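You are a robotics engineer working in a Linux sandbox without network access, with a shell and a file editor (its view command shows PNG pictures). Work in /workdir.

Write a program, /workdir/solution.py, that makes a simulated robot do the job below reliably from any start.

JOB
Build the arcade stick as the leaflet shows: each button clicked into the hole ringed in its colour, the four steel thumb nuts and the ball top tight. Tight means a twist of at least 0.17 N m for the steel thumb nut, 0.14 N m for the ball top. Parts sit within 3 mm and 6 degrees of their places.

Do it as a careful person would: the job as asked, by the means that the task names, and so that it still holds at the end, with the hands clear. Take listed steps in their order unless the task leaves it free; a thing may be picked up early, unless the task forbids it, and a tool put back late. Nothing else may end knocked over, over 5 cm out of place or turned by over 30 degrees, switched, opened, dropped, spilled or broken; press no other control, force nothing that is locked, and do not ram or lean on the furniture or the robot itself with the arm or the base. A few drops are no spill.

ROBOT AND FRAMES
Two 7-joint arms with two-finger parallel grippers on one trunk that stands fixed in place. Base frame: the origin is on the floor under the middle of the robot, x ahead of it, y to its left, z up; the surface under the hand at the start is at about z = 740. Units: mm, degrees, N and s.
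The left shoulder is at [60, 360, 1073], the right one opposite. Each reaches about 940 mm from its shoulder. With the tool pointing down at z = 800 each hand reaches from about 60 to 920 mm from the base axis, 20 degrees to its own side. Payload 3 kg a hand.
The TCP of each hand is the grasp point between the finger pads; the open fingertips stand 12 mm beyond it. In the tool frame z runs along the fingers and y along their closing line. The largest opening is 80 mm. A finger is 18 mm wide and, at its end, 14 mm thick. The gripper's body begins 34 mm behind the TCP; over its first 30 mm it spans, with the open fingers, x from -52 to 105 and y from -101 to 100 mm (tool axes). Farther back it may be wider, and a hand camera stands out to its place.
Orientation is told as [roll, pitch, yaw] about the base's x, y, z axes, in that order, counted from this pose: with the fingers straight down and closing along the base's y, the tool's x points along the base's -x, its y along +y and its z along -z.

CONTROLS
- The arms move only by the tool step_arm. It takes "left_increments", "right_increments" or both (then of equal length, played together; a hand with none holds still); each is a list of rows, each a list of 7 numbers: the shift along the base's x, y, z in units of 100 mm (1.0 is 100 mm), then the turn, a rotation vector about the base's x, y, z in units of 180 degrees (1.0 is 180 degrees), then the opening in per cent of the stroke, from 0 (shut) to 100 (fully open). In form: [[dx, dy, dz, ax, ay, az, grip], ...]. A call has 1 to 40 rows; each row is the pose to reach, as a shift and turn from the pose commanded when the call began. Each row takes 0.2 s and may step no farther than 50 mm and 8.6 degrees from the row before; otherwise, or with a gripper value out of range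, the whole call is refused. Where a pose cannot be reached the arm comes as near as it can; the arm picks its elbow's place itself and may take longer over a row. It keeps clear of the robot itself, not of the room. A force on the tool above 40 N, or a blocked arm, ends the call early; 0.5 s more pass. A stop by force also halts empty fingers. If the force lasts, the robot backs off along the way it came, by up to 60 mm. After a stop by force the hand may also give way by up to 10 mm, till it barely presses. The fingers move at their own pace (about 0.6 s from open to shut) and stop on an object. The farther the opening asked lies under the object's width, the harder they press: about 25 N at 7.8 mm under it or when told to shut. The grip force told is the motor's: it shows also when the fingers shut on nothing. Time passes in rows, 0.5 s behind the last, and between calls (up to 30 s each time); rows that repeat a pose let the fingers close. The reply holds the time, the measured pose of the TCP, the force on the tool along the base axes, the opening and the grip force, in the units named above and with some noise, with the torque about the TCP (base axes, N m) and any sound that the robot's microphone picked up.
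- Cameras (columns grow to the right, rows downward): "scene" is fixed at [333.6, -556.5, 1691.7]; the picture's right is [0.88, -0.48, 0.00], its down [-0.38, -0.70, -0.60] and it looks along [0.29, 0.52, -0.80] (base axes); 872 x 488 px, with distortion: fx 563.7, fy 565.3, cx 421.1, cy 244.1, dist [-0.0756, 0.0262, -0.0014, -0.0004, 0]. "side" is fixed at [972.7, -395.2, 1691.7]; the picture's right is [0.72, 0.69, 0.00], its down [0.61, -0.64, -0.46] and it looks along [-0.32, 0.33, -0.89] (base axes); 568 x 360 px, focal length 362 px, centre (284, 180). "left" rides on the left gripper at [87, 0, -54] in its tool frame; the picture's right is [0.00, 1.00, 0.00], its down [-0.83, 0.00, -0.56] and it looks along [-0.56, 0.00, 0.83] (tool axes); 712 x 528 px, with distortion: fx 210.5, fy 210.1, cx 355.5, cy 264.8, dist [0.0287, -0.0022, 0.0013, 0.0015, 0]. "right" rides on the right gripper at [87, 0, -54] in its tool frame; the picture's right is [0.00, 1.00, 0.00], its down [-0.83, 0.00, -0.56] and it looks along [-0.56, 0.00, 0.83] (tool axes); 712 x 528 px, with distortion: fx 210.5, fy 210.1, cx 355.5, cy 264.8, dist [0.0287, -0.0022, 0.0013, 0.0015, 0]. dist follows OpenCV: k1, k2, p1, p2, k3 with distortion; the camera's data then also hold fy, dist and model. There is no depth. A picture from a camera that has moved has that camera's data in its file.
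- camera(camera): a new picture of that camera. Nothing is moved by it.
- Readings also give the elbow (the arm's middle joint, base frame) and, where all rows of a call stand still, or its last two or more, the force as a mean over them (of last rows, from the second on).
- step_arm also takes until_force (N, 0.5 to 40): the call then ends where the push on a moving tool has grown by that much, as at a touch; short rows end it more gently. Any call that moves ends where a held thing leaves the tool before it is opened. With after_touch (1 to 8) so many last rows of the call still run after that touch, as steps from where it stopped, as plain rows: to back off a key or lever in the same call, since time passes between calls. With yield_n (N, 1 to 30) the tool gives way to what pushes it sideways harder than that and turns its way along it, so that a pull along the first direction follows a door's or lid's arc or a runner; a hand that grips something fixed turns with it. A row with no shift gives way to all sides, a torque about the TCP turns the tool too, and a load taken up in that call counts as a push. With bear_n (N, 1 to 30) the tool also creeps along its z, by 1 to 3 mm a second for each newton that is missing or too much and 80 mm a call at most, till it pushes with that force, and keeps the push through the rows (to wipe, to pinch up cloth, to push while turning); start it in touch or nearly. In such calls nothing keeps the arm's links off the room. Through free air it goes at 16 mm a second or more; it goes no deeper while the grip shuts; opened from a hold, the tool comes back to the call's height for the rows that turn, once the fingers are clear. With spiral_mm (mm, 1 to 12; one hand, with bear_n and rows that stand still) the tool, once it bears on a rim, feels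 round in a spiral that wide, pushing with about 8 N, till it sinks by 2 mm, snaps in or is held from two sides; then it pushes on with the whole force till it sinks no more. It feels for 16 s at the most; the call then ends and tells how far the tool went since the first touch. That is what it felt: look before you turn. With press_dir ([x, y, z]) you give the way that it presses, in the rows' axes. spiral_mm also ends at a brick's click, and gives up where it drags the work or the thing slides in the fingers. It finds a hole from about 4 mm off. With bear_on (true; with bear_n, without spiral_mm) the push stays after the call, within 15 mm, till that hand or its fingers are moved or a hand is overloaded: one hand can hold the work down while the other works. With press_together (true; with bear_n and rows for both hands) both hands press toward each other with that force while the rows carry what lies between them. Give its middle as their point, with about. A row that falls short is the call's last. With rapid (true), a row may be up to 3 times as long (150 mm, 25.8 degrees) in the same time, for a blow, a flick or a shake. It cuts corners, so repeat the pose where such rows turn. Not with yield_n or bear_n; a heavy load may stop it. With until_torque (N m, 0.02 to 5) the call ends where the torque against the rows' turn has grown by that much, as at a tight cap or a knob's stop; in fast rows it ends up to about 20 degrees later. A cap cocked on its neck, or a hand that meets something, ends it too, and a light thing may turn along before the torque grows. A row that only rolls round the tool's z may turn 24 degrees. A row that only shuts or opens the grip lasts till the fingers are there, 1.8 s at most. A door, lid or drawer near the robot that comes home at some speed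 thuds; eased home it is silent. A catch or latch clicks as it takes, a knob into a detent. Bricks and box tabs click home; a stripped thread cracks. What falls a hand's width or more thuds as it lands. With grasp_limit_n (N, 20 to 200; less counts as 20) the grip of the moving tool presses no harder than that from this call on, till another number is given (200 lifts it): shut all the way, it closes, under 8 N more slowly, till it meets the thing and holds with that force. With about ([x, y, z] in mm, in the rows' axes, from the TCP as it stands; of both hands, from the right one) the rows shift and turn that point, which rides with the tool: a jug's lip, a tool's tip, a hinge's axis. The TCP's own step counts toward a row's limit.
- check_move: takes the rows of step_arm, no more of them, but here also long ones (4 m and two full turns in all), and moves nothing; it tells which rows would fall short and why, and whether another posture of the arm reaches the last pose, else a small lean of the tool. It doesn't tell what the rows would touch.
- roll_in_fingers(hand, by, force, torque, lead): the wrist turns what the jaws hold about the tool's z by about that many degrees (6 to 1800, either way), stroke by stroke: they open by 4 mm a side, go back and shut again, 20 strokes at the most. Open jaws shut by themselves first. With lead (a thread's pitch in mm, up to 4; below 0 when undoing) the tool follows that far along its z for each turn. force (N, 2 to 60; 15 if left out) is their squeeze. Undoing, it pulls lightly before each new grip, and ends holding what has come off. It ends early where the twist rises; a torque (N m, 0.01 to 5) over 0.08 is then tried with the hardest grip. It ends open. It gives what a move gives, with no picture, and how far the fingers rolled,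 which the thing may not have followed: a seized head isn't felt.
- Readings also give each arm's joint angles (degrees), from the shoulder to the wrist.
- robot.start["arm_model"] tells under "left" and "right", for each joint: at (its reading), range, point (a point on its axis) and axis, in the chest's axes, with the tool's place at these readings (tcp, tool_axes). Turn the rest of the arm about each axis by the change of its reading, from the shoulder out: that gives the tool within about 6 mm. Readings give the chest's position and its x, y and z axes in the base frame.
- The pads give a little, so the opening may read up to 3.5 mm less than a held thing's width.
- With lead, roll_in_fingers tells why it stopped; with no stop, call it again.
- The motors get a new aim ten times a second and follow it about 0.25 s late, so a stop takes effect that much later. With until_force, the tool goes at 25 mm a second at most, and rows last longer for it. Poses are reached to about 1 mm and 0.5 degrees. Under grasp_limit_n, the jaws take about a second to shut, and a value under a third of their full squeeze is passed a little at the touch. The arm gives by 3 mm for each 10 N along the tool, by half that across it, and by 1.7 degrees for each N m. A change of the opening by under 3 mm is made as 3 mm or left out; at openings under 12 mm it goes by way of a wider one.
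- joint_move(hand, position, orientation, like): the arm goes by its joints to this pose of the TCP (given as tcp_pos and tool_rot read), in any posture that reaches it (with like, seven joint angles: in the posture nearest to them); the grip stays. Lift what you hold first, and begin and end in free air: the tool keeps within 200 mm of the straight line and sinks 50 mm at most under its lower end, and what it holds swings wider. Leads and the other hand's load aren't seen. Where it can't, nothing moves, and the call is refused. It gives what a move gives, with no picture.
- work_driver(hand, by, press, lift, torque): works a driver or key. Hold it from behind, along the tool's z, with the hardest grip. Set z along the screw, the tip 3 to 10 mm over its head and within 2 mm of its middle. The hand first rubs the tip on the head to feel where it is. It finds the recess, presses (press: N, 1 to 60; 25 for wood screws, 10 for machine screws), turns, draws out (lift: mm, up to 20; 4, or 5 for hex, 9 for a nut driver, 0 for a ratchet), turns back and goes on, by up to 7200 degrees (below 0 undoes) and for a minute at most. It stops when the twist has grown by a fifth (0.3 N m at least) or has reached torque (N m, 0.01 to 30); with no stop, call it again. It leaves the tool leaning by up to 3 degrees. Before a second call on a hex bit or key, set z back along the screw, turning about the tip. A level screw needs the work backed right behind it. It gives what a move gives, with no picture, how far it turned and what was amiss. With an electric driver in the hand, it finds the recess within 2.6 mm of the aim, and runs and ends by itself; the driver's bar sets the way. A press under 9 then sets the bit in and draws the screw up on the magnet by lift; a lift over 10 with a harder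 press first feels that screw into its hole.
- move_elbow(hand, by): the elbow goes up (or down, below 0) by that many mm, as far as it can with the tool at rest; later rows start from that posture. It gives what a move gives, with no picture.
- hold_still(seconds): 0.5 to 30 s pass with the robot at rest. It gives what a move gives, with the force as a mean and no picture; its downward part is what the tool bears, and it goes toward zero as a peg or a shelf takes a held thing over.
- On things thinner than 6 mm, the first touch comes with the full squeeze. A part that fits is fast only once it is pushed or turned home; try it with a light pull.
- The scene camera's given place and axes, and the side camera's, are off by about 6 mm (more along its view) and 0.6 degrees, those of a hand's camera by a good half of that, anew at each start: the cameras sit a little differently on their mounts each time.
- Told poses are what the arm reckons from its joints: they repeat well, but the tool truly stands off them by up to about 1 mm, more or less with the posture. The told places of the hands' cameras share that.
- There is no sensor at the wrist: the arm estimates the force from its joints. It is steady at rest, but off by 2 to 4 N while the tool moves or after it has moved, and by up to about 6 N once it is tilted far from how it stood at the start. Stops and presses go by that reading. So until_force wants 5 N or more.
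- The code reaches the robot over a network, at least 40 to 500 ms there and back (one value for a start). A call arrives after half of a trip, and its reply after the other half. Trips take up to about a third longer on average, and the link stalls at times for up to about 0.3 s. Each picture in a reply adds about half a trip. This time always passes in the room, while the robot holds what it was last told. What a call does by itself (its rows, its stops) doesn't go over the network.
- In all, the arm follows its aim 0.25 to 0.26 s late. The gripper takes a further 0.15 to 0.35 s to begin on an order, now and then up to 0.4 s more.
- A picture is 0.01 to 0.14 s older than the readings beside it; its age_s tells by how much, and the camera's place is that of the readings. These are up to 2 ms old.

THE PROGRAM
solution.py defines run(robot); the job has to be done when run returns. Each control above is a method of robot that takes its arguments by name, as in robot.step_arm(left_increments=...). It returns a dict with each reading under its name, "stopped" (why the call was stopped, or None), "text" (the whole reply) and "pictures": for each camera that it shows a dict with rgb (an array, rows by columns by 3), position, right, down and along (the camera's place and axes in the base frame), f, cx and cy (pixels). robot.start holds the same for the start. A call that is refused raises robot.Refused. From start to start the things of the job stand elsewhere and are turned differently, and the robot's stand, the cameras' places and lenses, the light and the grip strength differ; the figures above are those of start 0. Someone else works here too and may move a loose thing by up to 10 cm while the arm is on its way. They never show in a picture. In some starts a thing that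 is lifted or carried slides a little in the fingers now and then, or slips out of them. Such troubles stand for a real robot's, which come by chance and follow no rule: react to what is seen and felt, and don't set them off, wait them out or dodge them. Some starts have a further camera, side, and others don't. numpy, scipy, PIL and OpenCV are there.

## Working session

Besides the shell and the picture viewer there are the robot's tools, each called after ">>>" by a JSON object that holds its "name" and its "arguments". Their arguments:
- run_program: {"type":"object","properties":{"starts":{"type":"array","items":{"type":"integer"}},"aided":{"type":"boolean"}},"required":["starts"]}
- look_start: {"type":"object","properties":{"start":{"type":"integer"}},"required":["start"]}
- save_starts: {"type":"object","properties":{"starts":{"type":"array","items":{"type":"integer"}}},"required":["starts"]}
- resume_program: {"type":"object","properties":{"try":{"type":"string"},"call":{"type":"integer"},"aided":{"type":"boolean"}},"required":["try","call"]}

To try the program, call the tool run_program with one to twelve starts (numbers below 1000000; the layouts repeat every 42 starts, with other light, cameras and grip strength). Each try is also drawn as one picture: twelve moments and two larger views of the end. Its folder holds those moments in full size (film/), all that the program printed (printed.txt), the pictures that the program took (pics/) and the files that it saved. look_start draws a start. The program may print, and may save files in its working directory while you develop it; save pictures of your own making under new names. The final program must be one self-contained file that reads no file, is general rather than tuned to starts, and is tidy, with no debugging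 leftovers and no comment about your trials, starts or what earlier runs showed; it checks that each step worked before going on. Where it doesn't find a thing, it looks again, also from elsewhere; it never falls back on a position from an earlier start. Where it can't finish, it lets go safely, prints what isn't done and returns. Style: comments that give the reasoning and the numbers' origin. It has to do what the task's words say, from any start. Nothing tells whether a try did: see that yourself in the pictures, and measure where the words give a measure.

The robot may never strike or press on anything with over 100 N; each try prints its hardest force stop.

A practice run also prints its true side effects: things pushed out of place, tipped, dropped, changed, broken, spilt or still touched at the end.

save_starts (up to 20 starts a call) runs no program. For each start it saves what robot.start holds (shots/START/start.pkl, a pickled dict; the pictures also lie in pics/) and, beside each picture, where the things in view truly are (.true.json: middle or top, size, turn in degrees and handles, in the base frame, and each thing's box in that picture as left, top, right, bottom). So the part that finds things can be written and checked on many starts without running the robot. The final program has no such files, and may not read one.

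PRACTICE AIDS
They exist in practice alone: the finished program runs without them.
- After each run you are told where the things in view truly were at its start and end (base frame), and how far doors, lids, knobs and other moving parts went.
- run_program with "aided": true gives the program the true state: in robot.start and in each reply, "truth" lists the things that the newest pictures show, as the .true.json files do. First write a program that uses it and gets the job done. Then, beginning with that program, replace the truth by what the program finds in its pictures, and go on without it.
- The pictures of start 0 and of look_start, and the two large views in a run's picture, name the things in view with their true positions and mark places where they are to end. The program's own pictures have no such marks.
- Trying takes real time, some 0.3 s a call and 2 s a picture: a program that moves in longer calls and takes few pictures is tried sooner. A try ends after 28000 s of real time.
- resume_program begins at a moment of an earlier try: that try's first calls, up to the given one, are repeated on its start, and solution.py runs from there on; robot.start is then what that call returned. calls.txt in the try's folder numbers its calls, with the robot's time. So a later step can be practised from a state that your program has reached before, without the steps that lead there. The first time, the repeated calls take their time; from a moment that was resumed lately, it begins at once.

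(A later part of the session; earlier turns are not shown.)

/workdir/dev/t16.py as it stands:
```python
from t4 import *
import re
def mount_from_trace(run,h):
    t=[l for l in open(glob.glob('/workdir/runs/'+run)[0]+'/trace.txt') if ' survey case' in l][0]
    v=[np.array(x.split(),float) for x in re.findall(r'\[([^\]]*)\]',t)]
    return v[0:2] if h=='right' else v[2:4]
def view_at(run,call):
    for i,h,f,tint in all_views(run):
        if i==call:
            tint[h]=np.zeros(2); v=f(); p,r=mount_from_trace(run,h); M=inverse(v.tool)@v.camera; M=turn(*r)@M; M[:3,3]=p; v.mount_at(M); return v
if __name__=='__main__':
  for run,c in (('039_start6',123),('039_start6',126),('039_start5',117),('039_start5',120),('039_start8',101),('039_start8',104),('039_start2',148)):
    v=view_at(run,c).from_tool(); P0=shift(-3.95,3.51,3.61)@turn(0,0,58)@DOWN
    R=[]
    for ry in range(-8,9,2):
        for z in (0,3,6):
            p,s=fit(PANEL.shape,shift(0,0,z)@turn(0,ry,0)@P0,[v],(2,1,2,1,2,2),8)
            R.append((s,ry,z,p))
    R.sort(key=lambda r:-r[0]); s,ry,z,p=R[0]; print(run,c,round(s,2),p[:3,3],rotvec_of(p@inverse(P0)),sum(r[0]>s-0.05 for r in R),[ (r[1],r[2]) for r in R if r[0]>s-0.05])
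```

```bash
cd /workdir/dev; cat src/g_bench.py
```

```text
# ---------------------------------------------------------------- handling things on the bench

TRAVEL_Z = TABLE_Z + 150    # a carried lever clears the studs, and a carried sleeve the lever
SMALL_PARTS = 35            # none of them stands higher, wherever it has been moved
PEER_Z = TABLE_Z + 110      # the empty fingertips clear the lever's tip by 11 mm

# Where the hands look from, counted from the case: the small parts lie to its right. Each begins
# over bare table, which gives its camera the tint that all colours are judged against.
LOOKS = {"right": [(-220, -100), (-220, -370), (0, -370), (170, -330), (130, -110), (0, -20)],
         "left": [(-220, 130), (20, 290), (130, 130), (20, 20)]}
SWEEPS = [(-20, -60, 150, 90), (-70, 40, 150, 170), (0, 0, 170, 0)]     # later looks: shift, height and yaw


class Bench:
    """What stands where, and how to see, fetch and put down things without touching others."""

    def __init__(self, robot):
        self.robot = robot
        self.arms = [Arm(robot, "right"), Arm(robot, "left")]
        self.built = []         # the case, and the parts that are in it
        self.fixtures = []      # leaflet, tray and the panel's rest
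        self.loose = []
        self.shunned = []       # tool poses at which a grasp has failed
        self.ghosts = []        # findings where the fingers shut on nothing
        self.upset = False      # whether anything may have fallen
        self.bare = None        # the map of bare table
        self.turning_x = math.inf       # up to here a hand may turn freely before the leaflet
        self.at_work = None
        self.sweeps = itertools.cycle(SWEEPS)

    # ------------------------------------------------------------ getting about

    def park(self, arm):
        self.route(arm, upright(330, 560 * arm.side, TABLE_Z + 340) @ DOWN, 80)
        if arm.is_wound_up():
            arm.unwind()

    def hand_over_to(self, arm):
        """One arm works at a time; the other waits far out on its own side."""
        if self.at_work not in (None, arm):
            self.park(self.at_work)
        self.at_work = arm

    def travel(self, arm, pose, opening=None):
        self.hand_over_to(arm)
        self.route(arm, pose, opening)

    def detour(self, arm, start, goal):
        """Stops before the case that keep a load from being over it, where it could fall in, for longer than need be."""
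        case, (first, last) = self.built[0].pose, (arm.aim_for(end) for end in (start, goal))
        ends = carry(inverse(case), [first[:3], last[:3]])
        lane = [np.array([x, -110, ends[0, 2]]) for x in (-170, np.clip(ends[1, 0], -170, 170), 170)]

        def cost(stops):
            points = np.concatenate([np.linspace(*leg, 30) for leg in itertools.pairwise([ends[0], *stops, ends[1]])])
            return np.linalg.norm(np.diff(points, axis=0), axis=1) @ (1 + 4 * np.all(np.abs(points[1:, :2]) < (150, 88), axis=1))

        stops = min((stops for count in range(3) for stops in itertools.permutations(lane, count)), key=cost)
        gone = np.cumsum(np.linalg.norm(np.diff([ends[0], *stops, ends[1]], axis=0), axis=1))
        return [tool_pose([*carry(case, stop), *(first + (last - first) * far / gone[-1])[3:]]) for stop, far in zip(stops, gone)]

    def way(self, arm, start, goal, laden=False):
        """Up, back from the leaflet and from the end of the reach, across with the hand about upright, out and down."""
        ends = [at_height(end, max(end[2, 3], TRAVEL_Z)) for end in (start, goal)]
        inner = [straightened(end) if is_steep(end) else end for end in ends]
        reach = REACH - (14 if max(tilt_of(end @ DOWN) for end in inner) < 3 else 110)
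        inner = [arm.drawn_in(shift(min(0, self.turning_x - end[0, 3]), 0, 0) @ end, reach) for end in inner]
        inner[1:1] = [arm.drawn_in(stop, reach) for stop in self.detour(arm, *inner)] if laden else []
        return [arm.drawn_in(ends[0], REACH), *inner, arm.drawn_in(ends[1], REACH), goal]

    def free_height(self, arm, tool, obstacles):
        """How high the TCP has to be to travel here. A load is kept low, so that it can't fall far."""
        if arm.held is None:
            return TRAVEL_Z
        load = carry(tool @ arm.held.pose, arm.held.shape.cloud)
        low, high = load.min(0), load.max(0)
        under = np.all((obstacles > low - 15)[:, :2] & (obstacles < high + 15)[:, :2], axis=1)
        z = tool[2, 3] - low[2] + obstacles[under, 2].max(initial=TABLE_Z + SMALL_PARTS) + 10
        while z < TRAVEL_Z and room(at_height(tool, z), arm.held_width + 2, obstacles) < 8:
            z += 8
        return min(z, TRAVEL_Z)

    def route(self, arm, pose, opening):
        obstacles = skyline(self.others(None)) if arm.held else None
        climb = min(25, self.free_height(arm, arm.pose, obstacles) - arm.aim[2])
        if climb > 1:       # gently out from between things, with the fingers as they are
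            arm.move(raised(arm.pose, climb), pace=8)
        arm.lift_elbow()
        way = self.way(arm, arm.pose, pose, arm.held is not None)
        if arm.held:
            tools = [at_height(arm.pose, TRAVEL_Z)]
            tools += map(tool_pose, arm.rows_to(way[:-1], 24, arm.aim_for(tools[0])))
            heights = maximum_filter1d([self.free_height(arm, tool, obstacles) for tool in tools], 3)
            way = [*map(at_height, tools, heights), pose]
        arm.move(*way, opening=opening, pace=25 if arm.held else 40, rest=1)

    def peer(self, arm, tool, z, opening=None):
        """A picture from as nearly over a tool's pose as there is room: the camera rides 87 mm before the TCP."""
        obstacles, way = skyline(self.fixtures), unit(tool[:2, 0])
        for back in (87, 65, 45, 0):
            pose = at_height(shift(*-back * way, 0) @ tool, z)
            if arm.held:
                pose = at_height(pose, max(z, self.free_height(arm, pose, skyline(self.others(None)))))
            if back == 0 or (arm.overreach(pose) < 0 and room(pose, 80, obstacles) > 8):
                self.travel(arm, arm.drawn_in(pose, REACH), opening)
                return arm.look()

    # ------------------------------------------------------------ finding things

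    def look_from(self, arm, x, y, height, yaw, opening=79):
        pose = arm.drawn_in(upright(max(x, 370), y, TABLE_Z + height, yaw) @ DOWN, REACH - 14)
        twist = arm.twist(pose)
        self.travel(arm, pose @ turn(0, 0, twist - np.clip(twist, -135, 135)), opening)
        return arm.look()

    def find_case(self):
        views = []
        for y in (-80, 120, -280):
            views += [self.look_from(self.arms[0], x, y, 190, 0) for x in (420, 580)]
            found = find_parts(views, [CASE])
            if found:
                return found[0]
        raise Trouble("no case is to be seen")

    def survey(self):
        """The first look round: finds the case, trues up both cameras on it and maps the bench."""
        for arm in self.arms:
            self.park(arm)
        case, views = self.find_case(), []
        x, y = case.pose[:2, 3]
        for arm in self.arms:
            openings = itertools.cycle((12, 46, 79))    # the pads tell most when seen at several openings
            level = [self.look_from(arm, x + dx, y + dy, 180, 0, next(openings)) for dx, dy in LOOKS[arm.name]]
            turned = [self.look_from(arm, x + dx, y + dy * arm.side, 140, yaw * arm.side, next(openings))
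                      for dx, dy, yaw in ((-30, 40, 50), (-30, 40, -80), (70, 90, -165))]   # the last is over the tray
            arm.mount = calibrate(turned + level, case.pose)
            views += turned + level
        self.built = [examine(CASE, case.pose, views)]
        plan = Plan(views)
        leaflet = find_leaflet(plan, self.built[0])
        if leaflet is None:
            raise Trouble("the leaflet is not to be seen, so the room behind the case is unknown")
        self.fixtures, self.bare = [leaflet], plan.share((TABLE,), [0]) > 0.5
        self.turning_x = carry(leaflet.pose, [-150, 0, 0])[0] - 45
        self.take_stock(views)
        if self.missing():
            self.search()

    def take_stock(self, views, least=GOOD_SCORE):
        """Forgets the loose parts that these views show to be gone, and adds those that they show."""
        for part in list(self.loose):
            screens, near = self.screens(part), [view for view in views if gap(view.camera, part.pose) < 180]
            if best_views(near, part, screens) and examine(part.kind, part.pose, near, 3, screens).score < GOOD_SCORE / 2:
                self.loose.remove(part)
        kinds = self.missing() + [TRAY] * (not self.known(TRAY))
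        for part in find_parts(views, kinds, self.others(None), self.upset, self.ghosts, least):
            (self.fixtures if part.kind is TRAY else self.loose).append(part)

    def missing(self):
        return [kind for kind in KINDS if kind is not TRAY and kind.count > sum(part.kind is kind for part in self.others(None))]

    def seek(self, arm, x, y):
        """Looks from three sides at a place where something may have fallen, and farther if it isn't there."""
        self.upset = True
        self.take_stock([self.look_from(arm, min(x, self.turning_x), y, 140, yaw * arm.side) for yaw in (60, -45, -150)])
        if self.missing():
            self.search()

    def search(self, least=GOOD_SCORE):
        """Looks over the whole bench anew, from other places and sides each time."""
        (x, y), (dx, dy, height, yaw) = self.built[0].pose[:2, 3], next(self.sweeps)
        self.take_stock([self.look_from(arm, x + u + dx, y + v - dy * arm.side, height, -yaw * arm.side)
                         for arm in self.arms for u, v in LOOKS[arm.name]], least)

    def stock(self, kind):
        """The loose parts of a kind. While there is none it searches, and is content with poorer findings."""
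        for least in (GOOD_SCORE, 0.32, 0.26, None):
            parts = [part for part in self.loose if part.kind is kind]
            if parts:
                return parts
            if least:
                self.search(least)
                self.upset = True
        raise Impasse(f"no loose {kind.name} is to be seen")

    def others(self, part):
        return [other for other in self.built + self.fixtures + self.loose if other is not part]

    def screens(self, part):
        """The things near a part that may hide some of it."""
        return [other for other in self.others(part) if other.kind not in (TRAY, LEAFLET, PANEL_REST)
                and gap(other.pose, part.pose) < 70 + (other.kind.size[0] + part.kind.size[0]) / 2]

    def follow(self, part, views, reach):
        """Brings a loose part's pose up to date from close pictures. Gives whether it is about where it was."""
        seen = examine(part.kind, part.pose, views, reach, self.screens(part))
        if seen.score < min(0.3, 0.55 * part.score):
            self.loose.remove(part)
            self.loose += find_parts(views, [part.kind], self.others(None), ghosts=self.ghosts)
            return False
        moved, part.pose = carry(inverse(part.pose) @ seen.pose, part.shape.cloud) - part.shape.cloud, seen.pose
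        return np.linalg.norm(moved, axis=1).max() < 6

    # ------------------------------------------------------------ picking up and putting down

    def best_grasp(self, parts, targets=None, ignored=()):
        """The cheapest grasp that gets one of these parts to one of the targets, or with none to a free spot."""
        errands = []
        for part in parts:
            others = [other for other in self.others(part) if other not in ignored]
            planner = Planner(self.arms, part, others, self.shunned, self.way_out(part))
            found = (planner.errands(planner.grips(), targets) if targets
                     else planner.errands(planner.pinches(), self.free_places(part)))
            errands += [(grasp, planner) for grasp in found]
        errands.sort(key=lambda pair: pair[0].cost + 0.3 * (pair[0].arm is not self.at_work))
        for count, grasp in enumerate(grasp for grasp, planner in errands if planner.has_way(grasp)):
            arm, end = grasp.arm, raised(grasp.target @ grasp.hold, 4)
            self.hand_over_to(arm)
            if count == 2 or arm.is_wound_up():     # the posture that the arm is in may be what hinders it
                self.park(arm)
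            if arm.can_follow(self.way(arm, arm.pose, grasp.tool) + self.way(arm, grasp.tool, end, True)):
                return grasp
        return None

    def free_places(self, part):
        """The roomiest piece of bare table before the case, where both arms reach, at twelve yaws."""
        obstacles, (x, y) = skyline(self.others(part))[::3, :2], self.built[0].pose[:2, 3]
        spots = grid(x + span(-230, -150, 20), span(-200, 200, 20))
        margin = cv2.distanceTransform(self.bare.astype(np.uint8), cv2.DIST_L2, 3) * CELL
        cells = np.round((spots - [MAP_X[0], MAP_Y[0]]) / CELL).astype(int)
        free = np.minimum(margin[tuple(cells.T)] + 30, [np.linalg.norm(obstacles - spot, axis=1).min() for spot in spots])
        spot = spots[np.argmax(np.minimum(free, 120) - 0.1 * np.abs(spots[:, 1]))]
        return [upright(*spot, TABLE_Z, yaw) for yaw in range(0, 360, 30)]

    def known(self, kind):
        return next((part for part in self.others(None) if part.kind is kind), None)

    def way_out(self, part):
        """The level shift that draws the board clear of the washer, which a straight lift might fling off."""
        tray, washer = self.known(TRAY), self.known(WASHER)
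        if part.kind is not BOARD or not (tray or washer):
            return np.eye(4)
        peg = (washer.pose[:3, 3] if washer else carry(tray.pose, WASHER_PEG))[:2]
        cloud, way = carry(part.pose, part.shape.cloud)[:, :2], unit(part.pose[:2, 3] - peg)
        return next(shift(*far * way, 0) for far in itertools.count(0, 6)
                    if np.linalg.norm(cloud + far * way - peg, axis=1).min() > 21)

    def next_grasp(self, kind, targets):
        """A grasp that mounts a part; else one that sets it aside, or first what is in its way."""
        parts = self.stock(kind)
        # One that has toppled or lies on the case comes first: it might roll off, or be in the way.
        parts = [part for part in parts if tilt_of(part.pose) > 10 or self.built[0].covers(part.middle)] or parts
        grasp = self.best_grasp(parts, targets)
        for part in parts:
            grasp = grasp or self.best_grasp([part])
        if grasp is None:
            wish = self.best_grasp(parts[:1], ignored=self.loose)
            if wish:
                grasp = self.best_grasp([min((other for other in self.loose if other is not wish.part),
                                             key=lambda other: room(wish.tool, wish.opening, skyline([other])))])
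        if grasp is None:
            self.loose = [part for part in self.loose if part not in parts]     # it may have been seen wrongly
            raise Trouble(f"there is no way to grasp the {kind.name}")
        return grasp

    def fetch(self, kind, targets):
        """Takes up a part so that it can be set in at one of the targets. Gives the grasp."""
        for _ in range(8):
            grasp = self.next_grasp(kind, targets)
            if self.pick(grasp):
                if grasp.mounts:
                    return grasp
                self.put_down(grasp.arm, grasp.target @ grasp.hold, grasp.opening)
        raise Trouble(f"the {kind.name} can't be got into a good grip")

    def pick(self, grasp):
        """Gives False, with the hand empty, where the part isn't as the grasp was planned for."""
        arm, part, planned = grasp.arm, grasp.part, grasp.tool
        views = [self.peer(arm, straightened(planned) if is_steep(planned) else planned, PEER_Z, grasp.opening)]
        if not self.follow(part, views, 8):
            return False
        # The second picture, from just over the part, crosses the first and so fixes its height too.
        standoff = shift(0, 0, -grasp.standoff)
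        over = shift(*grasp.tool[:3, 3] - planned[:3, 3]) @ planned @ standoff
        arm.move(arm.drawn_in(at_height(over, max(PEER_Z, over[2, 3])), REACH), over, pace=20, rest=2)
        views.append(arm.look())
        if not self.follow(part, views, 2):
            return False
        # A pinch keeps the slant that was checked for room; a grip has to match the part's.
        tool = grasp.tool if grasp.mounts else shift(*grasp.tool[:3, 3] - planned[:3, 3]) @ planned
        width = self.clasp(grasp, tool)
        self.loose.remove(part)
        view = arm.look()
        arm.held, arm.held_width = Part(part.kind, inverse(view.tool) @ part.pose), width
        if grasp.mounts:
            arm.held.pose[1, 3] = inverse(grasp.hold)[1, 3]     # the fingers have drawn it to their middle
            self.fit_held(arm, view, (1, 0.4, 0.1, 0.1, 0.1, 2 if part.kind.size[1] else 0), 6 if part.kind is PANEL else 3)
        if gap(self.way_out(part), np.eye(4)) > 0:
            arm.move(raised(self.way_out(part) @ arm.pose, 1), pace=3)
        return True

    def clasp(self, grasp, tool):
        """Goes the last stretch along the fingers and shuts them. Gives their width."""
        arm, name = grasp.arm, grasp.part.kind.name
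        self.shunned.append(tool)
        arm.settle(tool @ shift(0, 0, -grasp.standoff))
        if arm.touch(tool, pace=2) > 3:
            raise Trouble(f"the fingers met something on their way down to the {name}")
        width = arm.grip(0)
        if width < 1:
            self.loose.remove(grasp.part)
            self.ghosts.append(grasp.part)
        if abs(width - grasp.width) > (2 if grasp.mounts else 3.5):
            raise Trouble(f"the fingers read {width:.1f} mm on the {name}")
        self.shunned.pop()
        return width

    def fit_held(self, arm, view, spread, reach=3):
        held = arm.held
        held.pose, held.score = fit(held.shape, held.pose, [view.from_tool()], spread, reach)

    def let_go(self, arm, opening):
        part, arm.held = Part(arm.held.kind, arm.told() @ arm.held.pose), None
        arm.move(at_height(arm.pose, arm.told()[2, 3] + 0.5), opening=opening, rest=3)
        return part

    def put_down(self, arm, tool, opening, foot=TABLE_Z):
        self.travel(arm, raised(tool, 45))
        arm.move(raised(tool, 16), pace=8)
        arm.touch(raised(tool, -8))
        part = self.let_go(arm, opening)
        if tilt_of(part.pose) < 15:
            self.loose.append(Part(part.kind, upright(*part.pose[:2, 3], foot, yaw_of(part.pose))))
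        elif part.kind is BALL:
            self.loose.append(part)
        else:
            self.seek(arm, *part.middle[:2])

    def back_out(self, arm):
        """Rises over everything before it goes anywhere: what it holds may be on the shaft. Where that is caught, it lets go."""
        for _ in range(2):
            if arm.held is None:
                arm.grip(min(80, max(arm.opening, float(arm.read("grip_width")) + 8)))
            if arm.rise(TRAVEL_Z):
                return
            arm.held = None
        raise Impasse(f"the {arm.name} hand is caught")

    def unload(self, arm):
        """Empties the hand without harm: the panel goes back on its rest, anything else to a free spot."""
        self.back_out(arm)
        rest = self.known(PANEL_REST)
        if arm.held is None:
            return
        if arm.held.kind is PANEL and rest:
            self.fixtures.remove(rest)
            self.put_down(arm, rest.pose @ inverse(arm.held.pose), arm.held_width + 10, rest.pose[2, 3])
        else:
            hold, opening = inverse(arm.held.pose), round(arm.held_width + 10)
            lie, _ = best_lie(arm.held.shape, hold, opening)
            tools = [place @ lie @ hold for place in self.free_places(arm.held)]
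            self.put_down(arm, min(tools, key=lambda tool: abs(arm.twist(tool))), opening)
```

```bash
cd /workdir/dev; cat src/h_job.py; cat build.py; cat x31.py
```

```text
# ---------------------------------------------------------------- the job

PANEL_Z = RIM_Z + PANEL_TOP
LEVER_Z = 6.0
TIP_Z = LEVER_Z + SHAFT_TOP
HOVER = 20.0        # from this high a held part doesn't hide its place from the camera
STROKE = 13 * 23    # degrees, in rows of 23: what the wrist can turn with some range to spare

# Where to try next when a part lands on an edge: the middle, then two rings round it.
FEELING = [(0.0, 0.0)] + [(radius * math.cos(angle), radius * math.sin(angle)) for radius, count in ((0.8, 6), (1.6, 10))
                          for angle in np.arange(count) * 2 * math.pi / count]


@dataclasses.dataclass(eq=False)
class Seat:
    """A part's place, in the case's frame."""
    kind: Kind
    place: tuple
    entry: float            # height over the seat at which the part may first touch something
    halt: float = 0.0       # height at which lowering ends: on a thread or on catches, or to let the part fall
    yaws: tuple = ANY_YAW   # the turns that are as good
    twist: float = 0.0      # what it is screwed down with
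    squeeze: float = 200.0  # the grip's limit for that, at which the fingers slip before the thread suffers


class Job(Bench):
    def __init__(self, robot):
        super().__init__(robot)
        self.rings = {}
        self.doubts = []        # what was done, but could not be checked

    def locate(self, view, arm):
        """Fits the case, or the panel once that covers it, and moves all that is built with it."""
        base = next((part for part in self.built if part.kind is PANEL), self.built[0])
        screens = [part for part in self.built if part.kind not in (CASE, PANEL)]
        if arm.held:
            screens.append(Part(arm.held.kind, view.tool @ arm.held.pose))
        pose = slide(base.shape, base.pose, [view], 6, screens)
        pose, found = fit(base.shape, pose, [view], (2, 2, 1, 0, 0, 1), 4, screens)
        if found < 0.5:
            raise Trouble(f"the {base.kind.name} is not where it was")
        moved = upright(*pose[:3, 3], yaw_of(pose)) @ inverse(base.pose)
        for part in self.built:
            part.pose = moved @ part.pose

    def seat_pose(self, seat, yaw):
        pose = self.built[0].pose @ upright(*seat.place, yaw)
        if seat.place[:2] == LEVER_HOLE and seat.kind is not LEVER:
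            pose[:2, 3] = self.known(LEVER).pose[:2, 3]
        return pose

    def locate_shaft(self, view, arm):
        """The lever has some play in the case, so its shaft is sighted by itself."""
        lever = self.known(LEVER)
        screens = [part for part in self.built if part.kind not in (CASE, LEVER)]
        screens.append(Part(arm.held.kind, view.tool @ arm.held.pose))
        lever.pose, _ = fit(lever.shape, lever.pose, [view], (1.5, 1.5, 0, 0, 0, 0), 3, screens)

    def mount(self, seat):
        """Fetches a part, sets it in at its seat and checks that it is there."""
        fall = seat.halt if seat.kind is WASHER else 0
        grasp = self.fetch(seat.kind, [raised(self.seat_pose(seat, yaw), fall) for yaw in seat.yaws])
        arm, yaw = grasp.arm, yaw_of(inverse(self.built[0].pose) @ grasp.target)
        if seat.kind is PANEL:
            self.fixtures.append(Part(PANEL_REST, grasp.part.pose))
        if seat.twist:      # begin with the wrist wound back as far as it goes
            yaw += YAW_PLAY - 2 - arm.twist(grasp.target @ grasp.hold)

        def home():
            return self.seat_pose(seat, yaw) @ inverse(arm.held.pose)

        on_shaft = seat.kind in (SLEEVE, WASHER, BALL)
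        if seat.kind is not PANEL:      # the panel hides the case, which was located just before
            view = self.peer(arm, home(), PEER_Z - 15)
            self.check_held(arm, view)
            self.locate(view, arm)
            if on_shaft:
                self.locate_shaft(view, arm)
        self.travel(arm, raised(home(), seat.entry + HOVER))
        view = arm.look()
        self.check_held(arm, view)
        if on_shaft:
            self.locate_shaft(view, arm)
        arm.heard = ""
        if seat.twist:
            self.start_thread(arm, seat, home())
            self.screw(arm, seat)
        else:
            self.lower(arm, seat, home())
            if seat.kind.name.endswith("button"):
                self.click(arm, home())
            self.let_go(arm, grasp.opening)
        self.built.append(Part(seat.kind, self.seat_pose(seat, yaw)))
        self.check_seated(arm)

    def check_held(self, arm, view):
        """Measures how far the held part has slid down; a thin plate may also tip between the pads."""
        held, flat = arm.held, arm.held.kind in (PANEL, BOARD, WASHER)
        spread, reach = ((0.3, 0.2, 2, 2, 2, 0.5), 6) if flat else ((0.05, 0.05, 1, 0, 0, 0), 2.5)
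        tries = [fit(held.shape, shift(*-slid * view.tool[2, :3]) @ held.pose, [view.from_tool()], spread, reach)
                 for slid in np.arange(0, 9, 1.5)]
        pose, score = max(tries, key=lambda pair: pair[1] - 0.03 * np.linalg.norm((pair[0] - held.pose)[:3, 3]))
        if score < 0.35:
            raise Trouble(f"the {held.kind.name} has shifted in the fingers")
        held.pose, held.score = pose, score

    def lower(self, arm, seat, home):
        """Lets the held part down to where it halts, and feels round where it lands on an edge."""
        height, enough = seat.entry + 2, seat.halt + min(5, (seat.entry - seat.halt) / 2)
        end = seat.halt - (0 if seat.kind is WASHER else 4)
        for x, y in FEELING:
            tool = home @ shift(x, y, 0)
            arm.move(at_height(arm.pose, home[2, 3] + height + 2), pace=8)
            arm.settle(raised(tool, height + 2))
            height = end + arm.touch(raised(tool, end), pace=1 if height - end < 16 else 2)
            if height < enough:
                return
        raise Trouble(f"the {seat.kind.name} does not go in")

    def click(self, arm, home):
        """Pushes a button home. Its catches take at about 10 N, so the touch before may have done it."""
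        for force in (18, 28):
            arm.play([(aim, 0) for aim in arm.rows_to([at_height(arm.pose, home[2, 3] - 12)], 1.5)], until_force=force)
            if "snap" in arm.heard:
                return
        raise Trouble("no click was heard")

    def start_thread(self, arm, seat, home):
        """Sets the held part on its thread under a light push, which is 2.5 mm of the arm's give, and
        stirs it in a small circle. The chamfers draw it in from some 3 mm off."""
        pushed = raised(home, seat.halt - 2.5)
        arm.move(raised(home, seat.entry + 4), pace=8)
        arm.settle(raised(home, seat.entry + 1.5))
        aims = arm.rows_to([pushed, *(pushed @ shift(x, y, 0) for x, y in FEELING[1:7]), pushed], 1)
        if arm.play([(aim, 0) for aim in aims + aims[-1:] * 2]):        # the jolt as it takes may stop the arm
            arm.play([(aim, 0) for aim in arm.rows_to([at_height(arm.pose, pushed[2, 3])], 1)])

    def screw(self, arm, seat):
        """Turns the part about its own axis, stroke by stroke, till the fingers slip on it."""
        start, hold, wide = arm.told() @ arm.held.pose, inverse(arm.held.pose), arm.held_width + 10
        first, arm.held = arm.aim_for(arm.told()), None
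        strokes = math.ceil((seat.halt / PITCH + 0.5) * 360 / STROKE)

        def swing(end, stroke, opening, pause=None):
            """Rolls to an angle of the stroke, and follows the thread but for its last millimetre, which keeps
            the fingertips off the panel. First it may stand for 3 rows with another opening."""
            begin, depth = (first - arm.aim)[[5, 2]]
            way = np.linspace((begin, depth), (end, min(stroke * STROKE / 360 * PITCH, seat.halt - 1)),
                              math.ceil(abs(end - begin) / 23.01) + 1)
            aims = [arm.aim_for(raised(start @ turn(0, 0, -angle), -down) @ hold) for angle, down in way]
            arm.play(([(aims[0], pause)] * 3 if pause else [(aims[0], opening)]) + [(aim, opening) for aim in aims[1:]])

        def take_anew(stroke):
            swing(0, stroke, wide, wide)
            if abs(arm.grip(0, grasp_limit_n=seat.squeeze) - arm.held_width) > 2.5:
                raise Trouble(f"the {seat.kind.name} has come off its thread")

        for stroke in range(strokes):
            swing(STROKE, stroke + 1, 0)
            take_anew(stroke + 1)
        for _ in range(3):
            # Fingers that shut while they turn bite harder than sliding ones: a weak grip needs that.
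            if seat.kind is NUT and arm.read("finger_force") < 33:
                for blow in range(9):
                    swing((blow % 3 + 1) * STROKE / 3, strokes, 0, wide - 4)
                    if blow % 3 == 2:
                        take_anew(strokes)
            if arm.feels_twist(seat.twist):
                return
            take_anew(strokes)
            swing(STROKE, strokes, 0)
            take_anew(strokes)
        self.doubts.append(f"a {seat.kind.name} is screwed down, but its twist could not be felt")
        arm.grip(wide)

    def shows_seated(self, view, part):
        """Whether a part's edges are seen within 3 mm and 6 degrees of its place."""
        screens = [other for other in self.built if other is not part]
        pose, found = fit(part.shape, part.pose, [view], (2, 2, 0.3, 0, 0, 3 if part.kind.size[1] else 0), 5, screens)
        return found > 0.3 and gap(pose, part.pose) < 3 and abs(yaw_of(inverse(part.pose) @ pose)) < 6

    def check_seated(self, arm):
        """Looks at the part that was just set in. If it isn't seen there, it may have fallen off."""
        part, tool = self.built[-1], arm.pose
        for height in (10, 35):
            view = self.peer(arm, tool, PEER_Z + height)
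            self.locate(view, arm)
            if self.shows_seated(view, part):
                return
        self.built.remove(part)
        self.seek(arm, *part.pose[:2, 3])
        if part.kind not in self.missing():
            raise Trouble(f"the {part.kind.name} has not stayed in its place")
        self.built.append(part)
        self.doubts.append(f"a {part.kind.name} was felt to go in, but is not clearly seen in its place")

    def read_rings(self):
        """Which colour rings which big hole; the kit has two buttons of each."""
        arm, panel = self.at_work, self.known(PANEL)
        view = self.look_from(arm, *carry(panel.pose, [40, 0, 0])[:2] + [60, 0], 130, 0)
        self.locate(view, arm)
        seen = [view.colours_at(carry(panel.pose, circle(x, y, PANEL_TOP, 16.5)[0])) for x, y in BIG_HOLES]
        colours = 2 * list(BUTTONS)
        _, picks = linear_sum_assignment([[-np.mean(ring == colour) for colour in colours] for ring in seen])
        self.rings = {hole: BUTTONS[colours[pick]] for hole, pick in zip(BIG_HOLES, picks)}

    def stand_ball(self):
        """A ball that has rolled may have its hole anywhere. It is turned between picking and putting down till it
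        stands on its flat. While no hole is seen that is somewhere underneath, and any quarter turn brings it out."""
        sighted = False
        for _ in range(8):
            ball = self.stock(BALL)[0]
            if sighted and tilt_of(ball.pose) < 1:
                return
            ball.pose = ball.pose if sighted else rolled(ball, 0, 90)
            grasp = self.best_grasp([ball])
            if grasp and self.pick(grasp):
                self.put_down(grasp.arm, grasp.target @ grasp.hold, grasp.opening)
                ball, arm = self.loose[-1], grasp.arm
                views = [self.look_from(arm, *ball.middle[:2], 62, yaw * arm.side, 46) for yaw in (45, -45, -135, -225)]
                sighted &= self.follow(ball, views, 8)
                pose = find_hole(ball, views)
                if pose is not None:
                    ball.pose, sighted = pose, True
            else:
                sighted = False
        raise Trouble("it can't be stood on its flat")

    def recover(self):
        """Empties the hand, and finds again what has fallen or was moved."""
        arm, place = self.at_work, self.at_work.told()[:2, 3]
        self.unload(arm)
        self.seek(arm, *place)

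    def insist(self, seat):
        """Mounts a part; after a trouble it tidies up and tries again."""
        for attempt in range(6):
            try:
                if attempt:
                    self.recover()
                    if seat.kind is BALL:
                        self.stand_ball()
                return self.mount(seat)
            except Impasse:
                raise
            except Trouble as trouble:
                print(f"{seat.kind.name}: {trouble}")
        raise Trouble(f"the {seat.kind.name} could not be set in")

    def build(self):
        self.survey()
        self.insist(Seat(BOARD, (45, -5, 14), 6, yaws=(0,)))
        self.insist(Seat(LEVER, (*LEVER_HOLE, LEVER_Z), 10, yaws=(0, 90, 180, 270)))
        self.insist(Seat(PANEL, (0, 0, RIM_Z), STUD_TOP - RIM_Z, yaws=(0,)))
        self.read_rings()
        for stud in STUDS:
            self.insist(Seat(NUT, (*stud, PANEL_Z), STUD_TOP - PANEL_Z, 6.1, twist=0.18))
        for hole in BIG_HOLES + SMALL_HOLES:
            self.insist(Seat(self.rings.get(hole, SMALL_BUTTON), (*hole, PANEL_Z - 22.6), 22, 2))
        self.insist(Seat(SLEEVE, (*LEVER_HOLE, 43.6), TIP_Z - 43.6))
        self.insist(Seat(WASHER, (*LEVER_HOLE, PANEL_Z), TIP_Z - PANEL_Z, 4))
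        self.insist(Seat(BALL, (*LEVER_HOLE, TIP_Z - 8), 8, 6.5, twist=0.16, squeeze=25))

    def withdraw(self):
        """Ends with empty hands, out of the way."""
        for step in (self.unload, self.park) if self.at_work else ():
            try:
                step(self.at_work)
            except Trouble as trouble:
                print(f"While withdrawing: {trouble}")
                if isinstance(trouble, Impasse):
                    return

    def undone(self):
        counts = {kind: kind.count - sum(part.kind is kind for part in self.built) for kind in KINDS if kind not in (CASE, TRAY)}
        return [f"{count} x {kind.name}" for kind, count in counts.items() if count]


def run(robot):
    job = Job(robot)
    try:
        job.build()
    except Trouble as trouble:
        print(f"Stopped: {trouble}.")
    job.withdraw()
    for doubt in job.doubts:
        print(f"Not sure: {doubt}.")
    print(f"Not done, still to be set in: {', '.join(job.undone())}." if job.undone() else "The arcade stick is built.")
import glob,sys
s=''.join(open(f).read() for f in sorted(glob.glob('/workdir/dev/src/*.py')))
a=sys.argv[1:]
if a[:1]!=['final']:
    src=(glob.glob(f'/workdir/runs/{a[0]}')[0],int(a[1])) if len(a)>1 and a[0]!='-' else (None,0)
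    s+=open('/workdir/dev/debug.py').read().replace("exec(open('/workdir/dev/traces.py').read())",open('/workdir/dev/traces.py').read())+f'\nRESUME={src!r}\n'
    if len(a)>2: s+=open(a[2]).read()
compile(s,'solution.py','exec'); open('/workdir/solution.py','w').write(s); print(len(s.split('\n')),'lines')

import random,re
START=int(re.search(r'start(\d+)',os.getcwd()).group(1)); RNG=random.Random(START); FAM=START//1000
ODDS={1:lambda k:0 if k in (BOARD,LEVER,PANEL) else 0.5 if k.name.endswith('button') and k is not BUTTONS[PALE] else 1,
      2:lambda k:k in (BOARD,LEVER), 3:lambda k:k is PANEL, 4:lambda k:k in (SLEEVE,WASHER,BALL)}.get(FAM,lambda k:0)
ARMED=[False]
def real(kind):
    out={}
    for n,k,r in TAPE.log[-12:]:
        t=r.get('truth') or []; t=t['things'] if isinstance(t,dict) else t
        for x in t:
            if 'centre' in x and all(w in x['name'] for w in kind.name.split()): out[tuple(x['centre'])]=(x['tilt'],x['yaw'])
    return ' '.join(f'{c[0]:.0f},{c[1]:.0f},{c[2]:.0f}/t{t[0]}' for c,t in out.items())
_pick=Bench.pick
def pick(s,g):
    ok=_pick(s,g)
    if ok and ARMED[0]: ARMED[0]=False; g.arm.fuse=RNG.choice([1,2,3]+list(range(1,19)))
    return ok
Bench.pick=pick
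_play=Arm.play
def play(a,rows,**g):
    fuse=getattr(a,'fuse',None)
    if fuse is None or a.held is None or g: return _play(a,rows,**g)
    if fuse>=len(rows): a.fuse-=len(rows); return _play(a,rows,**g)
    kind=a.held.kind; a.held=None; a.fuse=None
    _play(a,rows[:fuse]+[(aim,a.held_width+8) for aim,_ in rows[fuse:fuse+3]])
    say('INJECT',kind.name,pp(a.told())); LASTKIND[0]=kind
    raise Trouble(f'injected drop')
Arm.play=play; LASTKIND=[None]
_rec=Job.recover
def recover(s):
    _rec(s); k=LASTKIND[0]
    if k: say('BELIEF',k.name,' '.join(f'{p.middle.round()}/t{tilt_of(p.pose):.0f}/{p.score:.2f}' for p in s.loose if p.kind is k),'TRUE',real(k))
Job.recover=recover
_insist=Job.insist
def insist(s,seat):
    ARMED[0]=RNG.random()<ODDS(seat.kind)
    if FAM in (4,5) and (seat.kind is NUT or seat.kind.name.endswith('button')): return
    try: _insist(s,seat)
    except Trouble as e:
        if not FAM or seat.kind is PANEL: raise
        print('FAILED',seat.kind.name,e); say('FAILED',seat.kind.name,e)
        try: s.unload(s.at_work)
        except Trouble: pass
    if (FAM,seat.kind) in ((2,LEVER),(3,PANEL)): raise Trouble('end of test')
Job.insist=insist
_print=print
def print(*a,**k):
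    if 'injected' not in str(a) and 'Not done' not in str(a) or not FAM: _print(*[str(x)[:110] for x in a],**k)
```

```bash
cd /workdir/runs; grep -h -o "the [a-z ]* has slipped[a-z ]*" */printed.txt | sort | uniq -c; ls | wc -l; grep -l "panel has s" */printed.txt; cd ../dev; cat debug.py; cat traces.py; cat inj.py
```

```text
      1 the ball top has slipped out of the fingers
      2 the black button has slipped out of the fingers
      1 the blue button has slipped out of the fingers
     12 the board has slipped out of the fingers
      3 the lever has slipped out of the fingers
      8 the thumb nut has slipped out of the fingers
121
033_start0/printed.txt
039_start5/printed.txt
039_start6/printed.txt
039_start8/printed.txt
059_start5005/printed.txt


# ================= DEBUG (dev only)
import pickle, sys, time, traceback, os
np.set_printoptions(precision=2,suppress=True,linewidth=220)
def pp(T): return f'({T[0,3]:.1f},{T[1,3]:.1f},{T[2,3]:.1f}) y{yaw_of(T if T[2,2]>0 else T@DOWN):.1f} t{tilt_of(T if T[2,2]>0 else T@DOWN):.1f}'
class Done(Exception): pass
class Tape:
    """logs the calls; the first ones may be answered from an earlier run's log"""
    def __init__(s,robot,src=None,upto=0):
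        s.r=robot; s.src=src; s.upto=upto; s.Refused=robot.Refused if robot else RuntimeError
        s.old=pickle.load(open(src+'/log.pkl','rb')) if src else None
        s.start=s.fill(0) if src else robot.start
        s.log=[('start',{},s.old[0][2] if src else s.strip(s.start,0))]
    def strip(s,r,n):
        r=dict(r); r['pictures']={k:{**{a:b for a,b in p.items() if a!='rgb'},'file':f'{os.getcwd()}/pics/{n:03d}_{k}.png'} for k,p in r.get('pictures',{}).items()}; return r
    def fill(s,n):
        r=dict(s.old[n][2]); r['pictures']={k:{**p,'rgb':s.load(n,p) if n else None} for k,p in r['pictures'].items()}; return r
    def load(s,n,p):
        import glob
        d=os.path.dirname(p['file']); mine=[i for i,(a,_,r) in enumerate(s.old) if a=='camera' and os.path.dirname(next(iter(r['pictures'].values()))['file'])==d]
        fs=sorted(glob.glob(d+'/*.png'),key=lambda f:int(os.path.basename(f).split('_')[0]))
        return cv2.imread(fs[len(fs)-len(mine)+mine.index(n)])[...,::-1]
    def __getattr__(s,name):
        def g(**k):
            n=len(s.log)
            if s.src and n<=s.upto:
                if n>=len(s.old): raise Done('end of tape')
                if s.old[n][0]!=name: raise Done(f'tape differs at {n}: {s.old[n][0]} vs {name}')
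                s.log.append(s.old[n]); return s.fill(n)
            if s.r is None: raise Done('end')
            r=getattr(s.r,name)(**k); s.log.append((name,k,s.strip(r,n)))
            if r.get('stopped') and 'until_force' not in k and 'until_torque' not in k: say('STOP',name,r['stopped'])
            return r
        return g
TAPE=None; TRACE=[]
def say(*a):
    t=next(r['time_s'] for _,_,r in TAPE.log[::-1] if 'time_s' in r)
    TRACE.append(f'{len(TAPE.log)-1} {t:.0f}s '+' '.join(str(x) for x in a))
    if ECHO: print(TRACE[-1])
ECHO=False
def trace(owner,name,show):
    if not hasattr(owner,name): return
    f=getattr(owner,name)
    def g(*a,**k):
        try: r=f(*a,**k)
        except Trouble as e: say(name,'TROUBLE',e); raise
        try:
            t=show(r,*a,**k)
            if t: say(name,t)
        except Exception as e: say(name,'trace error',repr(e))
        return r
    setattr(owner,name,g)
exec(open('/workdir/dev/traces.py').read())
_run=run
def run(robot,src=None,upto=0):
    global TAPE
    TAPE=Tape(robot,src or RESUME[0],upto or RESUME[1]); t0=time.time()
    try: _run(TAPE)
    except Done as e: say('DONE',e)
    except Exception: print(traceback.format_exc()[-200:]); say(traceback.format_exc())
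    finally:
        if robot:
            pickle.dump(TAPE.log,open('log.pkl','wb')); open('trace.txt','w').write('\n'.join(TRACE)+'\n')
            print('calls',len(TAPE.log),'real',round(time.time()-t0),'cpu',round(time.process_time()))
trace(Bench,'survey',lambda r,s:'case '+pp(s.built[0].pose)+' mounts '+' '.join(str(a.mount[:3,3])+str(rotvec_of(a.mount@inverse(a.told_mount))) for a in s.arms))
trace(Bench,'take_stock',lambda r,s,*a:'; '.join(f'{p.kind.name[:6]} {p.pose[0,3]:.0f},{p.pose[1,3]:.0f} {p.score:.2f}' for p in s.loose)+' MISSING '+str([k.name for k in KINDS if k.count>sum(p.kind is k for p in s.loose+s.built+s.fixtures)]))
trace(Bench,'best_grasp',lambda g,s,parts,targets=None,ignored=():f'{parts[0].kind.name} mounting={bool(targets)} '+(f'{g.arm.name} cost {g.cost:.1f} w{g.width:.1f} at {pp(g.part.pose@g.hold)} to {pp(g.target@g.hold)}' if g else 'none'))
trace(Bench,'follow',lambda r,s,p,v,reach:pp(p.pose)+f' {LAST[0].score:.2f} {r}')
LAST=[None]
_ex=examine
def examine(*a,**k):
    LAST[0]=_ex(*a,**k); return LAST[0]
trace(Bench,'fit_held',lambda r,s,a,*x,**k:f'{a.held.pose[:3,3]} {rotvec_of(a.held.pose@DOWN)} {a.held.score:.2f} w{a.read("grip_width")} f{a.read("finger_force")}')
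trace(Job,'check_held',lambda r,s,a,*x,**k:f'{a.held.pose[:3,3]} {rotvec_of(a.held.pose@DOWN)} {a.held.score:.2f} w{a.read("grip_width")}')
trace(Job,'locate',lambda r,s,*a,**k:pp(s.built[0].pose))
trace(Job,'locate_shaft',lambda r,s,*a,**k:str(carry(inverse(s.built[0].pose),s.known(LEVER).pose[:3,3])))
trace(Arm,'touch',lambda r,a,*x,**k:f'left {r:.1f} {pp(a.told())} F{a.read("contact_force")} {"stop" if a.reply["stopped"] else ""} '+' '.join(l for l in a.reply['text'].split('\n') if 'heard' in l))
for _n in ('mount','lower','click','screw','put_down','pick'): trace(Job if hasattr(Job,_n) and _n in Job.__dict__ else Bench,_n,lambda r,*a,**k:'ok')
trace(Job,'recover',lambda r,s:'done')
trace(Job,'read_rings',lambda r,s:str([k.name[:3] for k in s.rings.values()]))
trace(Arm,'can_follow',lambda r,a,p:'' if r else 'NO '+TAPE.log[-1][2]['text'][:120])
trace(Arm,'lift_elbow',lambda r,a:str(a.read('joint angles').round()) if TAPE.log[-1][0]=='move_elbow' else '')

trace(Arm,'feels_twist',lambda r,a,t:f'{r} '+str([x for x in a.reply['text'].split('\n') if x.startswith(('fingers r','strokes'))]))
trace(Job,'start_thread',lambda r,s,a,seat,home:f'{(a.told()-home)[:3,3]} F{a.read("contact_force")} '+str([x[-22:] for x in a.reply['text'].split('\n') if 'first touch' in x]))

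trace(Arm,'unwind',lambda r,a:str(a.read('joint angles').round()))
trace(Bench,'search',lambda r,a,*x:'done')
import sys,re
# compact: per injection, the true resting pose (nearest non-standard) and what followed
for run in sys.argv[1:]:
    print('==',run); L=open(f'/workdir/runs/{run}/trace.txt').read().split('\n')
    for l in L:
        if 'INJECT' in l: print(l[:90])
        elif 'BELIEF' in l:
            b,t=l.split('TRUE'); B=re.findall(r'\[([^\]]*)\]/t(\d+)/([\d.]+)',b); T=re.findall(r'(-?\d+),(-?\d+),(\d+)/t(\d+)',t)
            out=[]
            for c,ti,s in B:
                c=[float(x) for x in c.split()]
                d,n=min(((abs(c[0]-int(x[0]))+abs(c[1]-int(x[1])),x) for x in T),default=(99,None))
                if int(ti)>3 or d>4 or int(n[3])>3: out.append(f'[{c[0]:.0f},{c[1]:.0f},{c[2]:.0f}/t{ti}/{s} ~ {",".join(n) if n else None}]')
            odd=[','.join(x) for x in T if int(x[3])>3][-2:]
            print('   ',l.split()[0],'B',len(B),*out,'odd',*odd)
        elif 'FAILED' in l or ('TROUBLE' in l and ' mount ' in l and 'injected' not in l): print('   ',l[:110])
        elif 'put_down ok' in l: print('   ',l[:30])
```

```bash
cd /workdir/dev; cat ed.py; cat t43.py; cat t41.py; cat lib.py | head -80; cat t25.py | head -40; ls sets
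```

```text
def ed(f,*pairs):
    import glob
    p=glob.glob(f'/workdir/dev/src/{f}*.py')[0] if '.' not in f else '/workdir/dev/'+f; s=open(p).read()
    for a,b in zip(pairs[::2],pairs[1::2]):
        assert s.count(a)==1,(s.count(a),a[:70]); s=s.replace(a,b)
    open(p,'w').write(s)
from t25 import *
from scipy.optimize import minimize
V=views_in('059_start4002',405,440)
P=upright(567,404,766,-4)
def shape(p):
    x0,x1,y,yb,zb=p
    return Shape([Box(s*x0,s*x1,-y,y,-26,0) for s in (-1,1)]+[Box(-x0,x0,-yb,yb,-26,zb-26)])
def merit(p,pose=P):
    return sum(edge_strengths(shape(p[:5]),pose@upright(p[5],p[6],0,p[7]),v,np.zeros((1,3)),across=1.0).mean() if len(visible_outline(shape(p[:5]),pose,v)[0])>5 else 0 for v in V)
rng=np.random.default_rng(0); m=np.array([122,132,70,12,5,0,0,0.]); s=np.array([4,4,4,3,1.5,2,2,.5])
for it in range(14):
    T=m+s*rng.normal(size=(120,8)); f=np.array([merit(t) for t in T]); B=T[np.argsort(-f)[:15]]; m,s=B.mean(0),B.std(0)*1.1
print(m.round(1),f.max())
save(tile([draw(v,visible_outline(shape(m[:5]),P@upright(m[5],m[6],0,m[7]),v)[0],k=2,pad=20,r=1) for v in V[1:3]],1500))
from t25 import *
def crop(v,c,r=40,k=3):
    x,y=v.project(np.array([c],float))[0].astype(int)
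    im=cv2.copyMakeBorder(v.rgb,r,r,r,r,cv2.BORDER_CONSTANT)[y:y+2*r,x:x+2*r]
    return label(cv2.resize(im,None,fx=k,fy=k,interpolation=cv2.INTER_CUBIC),f'{v.call}')
if __name__=='__main__':
    ims=[]
    for lo,hi,c in ((310,321,(366,-117,757)),(340,351,(360,-115,757)),(370,382,(362,-112,757))):
        ims+=[crop(v,c,45,3) for v in views_in('059_start4002',lo,hi)]
    save(tile(ims,1100))
"""dev helper: executes the source modules in one namespace"""
import glob,pickle,sys,time,json
for _f in sorted(glob.glob('/workdir/dev/src/*.py')): exec(compile(open(_f).read(),_f,'exec'))
if 'finger_shape' not in globals(): exec(open('/tmp/fs.py').read())
np.set_printoptions(precision=2,suppress=True,linewidth=200)
def told_tool(r,h):
    T=shift(*r[h+'_tcp_pos']); T[:3,:3]=Rotation.from_euler('xyz',r[h+'_tool_rot'],degrees=True).as_matrix()@np.diag([-1.,1,-1]); return T
def loadviews(d,by='tool'):
    log=pickle.load(open(d+'/log.pkl','rb')); V=[]; st=log[0][2]; tint={}
    M={h:inverse(told_tool(st,h))@camera_pose(st['pictures'][h]) for h in ('left','right')}
    for i,(n,k,r) in enumerate(log):
        if 'left_tcp_pos' in r: last=r
        if n=='camera':
            h=k['camera']; pic=r['pictures'][h]
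            v=View(pic,told_tool(last,h) if by=='tool' else camera_pose(pic)@inverse(M[h]),M[h],last[h+'_grip_width'],tint.get(h)); tint[h]=v.table_tint; v.hand=h; v.pic=pic; v.call=i; V.append(v)
    return V,M
def save(im,f='m'): cv2.imwrite(f'/workdir/pics/{f}.png',np.ascontiguousarray(im[...,::-1]))
def draw(v,P,k=3,pad=15,col=(0,255,255),g=0.7,box=None,r=0.8):
    uv=v.project(P)
    x0,y0,x1,y1=box or (max(0,int(uv[:,0].min())-pad),max(0,int(uv[:,1].min())-pad),min(712,int(uv[:,0].max())+pad),min(528,int(uv[:,1].max())+pad))
    im=cv2.resize((255*(v.rgb[y0:y1,x0:x1]/255.)**g).astype(np.uint8),None,fx=k,fy=k,interpolation=cv2.INTER_CUBIC)
    for u in uv-(x0,y0): cv2.circle(im,tuple(int(a) for a in np.clip((u*k+(k-1)/2)*16,-1e5,1e5)),int(16*r),col,-1,cv2.LINE_AA,4)
    return np.ascontiguousarray(im[::-1,::-1])
def tile(ims,W=1400):
    rows=[[]];x=0
    for im in ims:
        im=im[:,:W]
        if x+im.shape[1]>W: rows.append([]);x=0
        rows[-1].append(im);x+=im.shape[1]+2
    out=[]
    for r in rows:
        H=max(i.shape[0] for i in r); o=np.zeros((H+2,W,3),np.uint8);x=0
        for i in r: o[:i.shape[0],x:x+i.shape[1]]=i; x+=i.shape[1]+2
        out.append(o)
    return np.vstack(out)
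def label(im,t):
    im=np.ascontiguousarray(im); cv2.putText(im,str(t),(2,12),0,0.42,(0,0,0),3); cv2.putText(im,str(t),(2,12),0,0.42,(255,255,0),1); return im
def truth(s):
    out={}
    for f in sorted(glob.glob(f'/workdir/shots/{s%42}/pics/*.true.json')):
        for t in json.load(open(f))['things']: out[(t['name'],tuple(t['centre']))]=t
    return list(out.values())
def pp(T): return f'({T[0,3]:.1f},{T[1,3]:.1f},{T[2,3]:.1f}) yaw {yaw_of(T):.1f} tilt {tilt_of(T):.1f}'
PAL=np.array([(200,190,150),(255,0,0),(255,255,0),(0,60,255),(0,0,0),(255,255,255),(160,90,20),(120,0,120)],np.uint8)
from t16 import *
def views_in(run,lo,hi):
    V=[]
    for i,h,f,tint in all_views(run):
        if h not in tint: tint[h]=f().table_tint
        if lo<=i<=hi:
            v=f(); p,r=mount_from_trace(run,h); M=inverse(v.tool)@v.camera; M=turn(*r)@M; M[:3,3]=p; v.mount_at(M); v.call=i; V.append(v)
    return V
def shots(V,parts,known,k=3):
    return [label(draw(v,visible_outline(p.shape,p.pose,v,known)[0],k=k,pad=12,r=0.6),f'{v.call} {p.score:.2f}') for p in parts for v in best_views(V,p,known)]
if __name__=='__main__':
  ims=[]
  for run,lo,hi,kind,c in (('049_start43',58,86,BOARD,(595,100.4)),('049_start46',83,110,BOARD,(595,100)),('049_start51',58,86,BOARD,(595,100.3)),('049_start45',627,634,BUTTONS[BLUE],(590,47))):
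    V=views_in(run,lo,hi); known=[Part(CASE,upright(*c,740,-90))]
    if kind is not BOARD: known.append(Part(PANEL,upright(*c,786,-90)))
    t0=time.time(); P=find_parts(V,[kind],known,True); print(run,len(V),f'{time.time()-t0:.1f}s',[(p.middle,pp(p.pose),round(p.score,2)) for p in P])
    ims+=shots(V,P,known)
  save(tile(ims))
057_start2001.pkl
057_start2002.pkl
057_start2003.pkl
057_start2004.pkl
057_start2013.pkl
057_start2016.pkl
057_start2025.pkl
057_start2034.pkl
058_start1001.pkl
058_start1002.pkl
058_start1003.pkl
058_start1010.pkl
```

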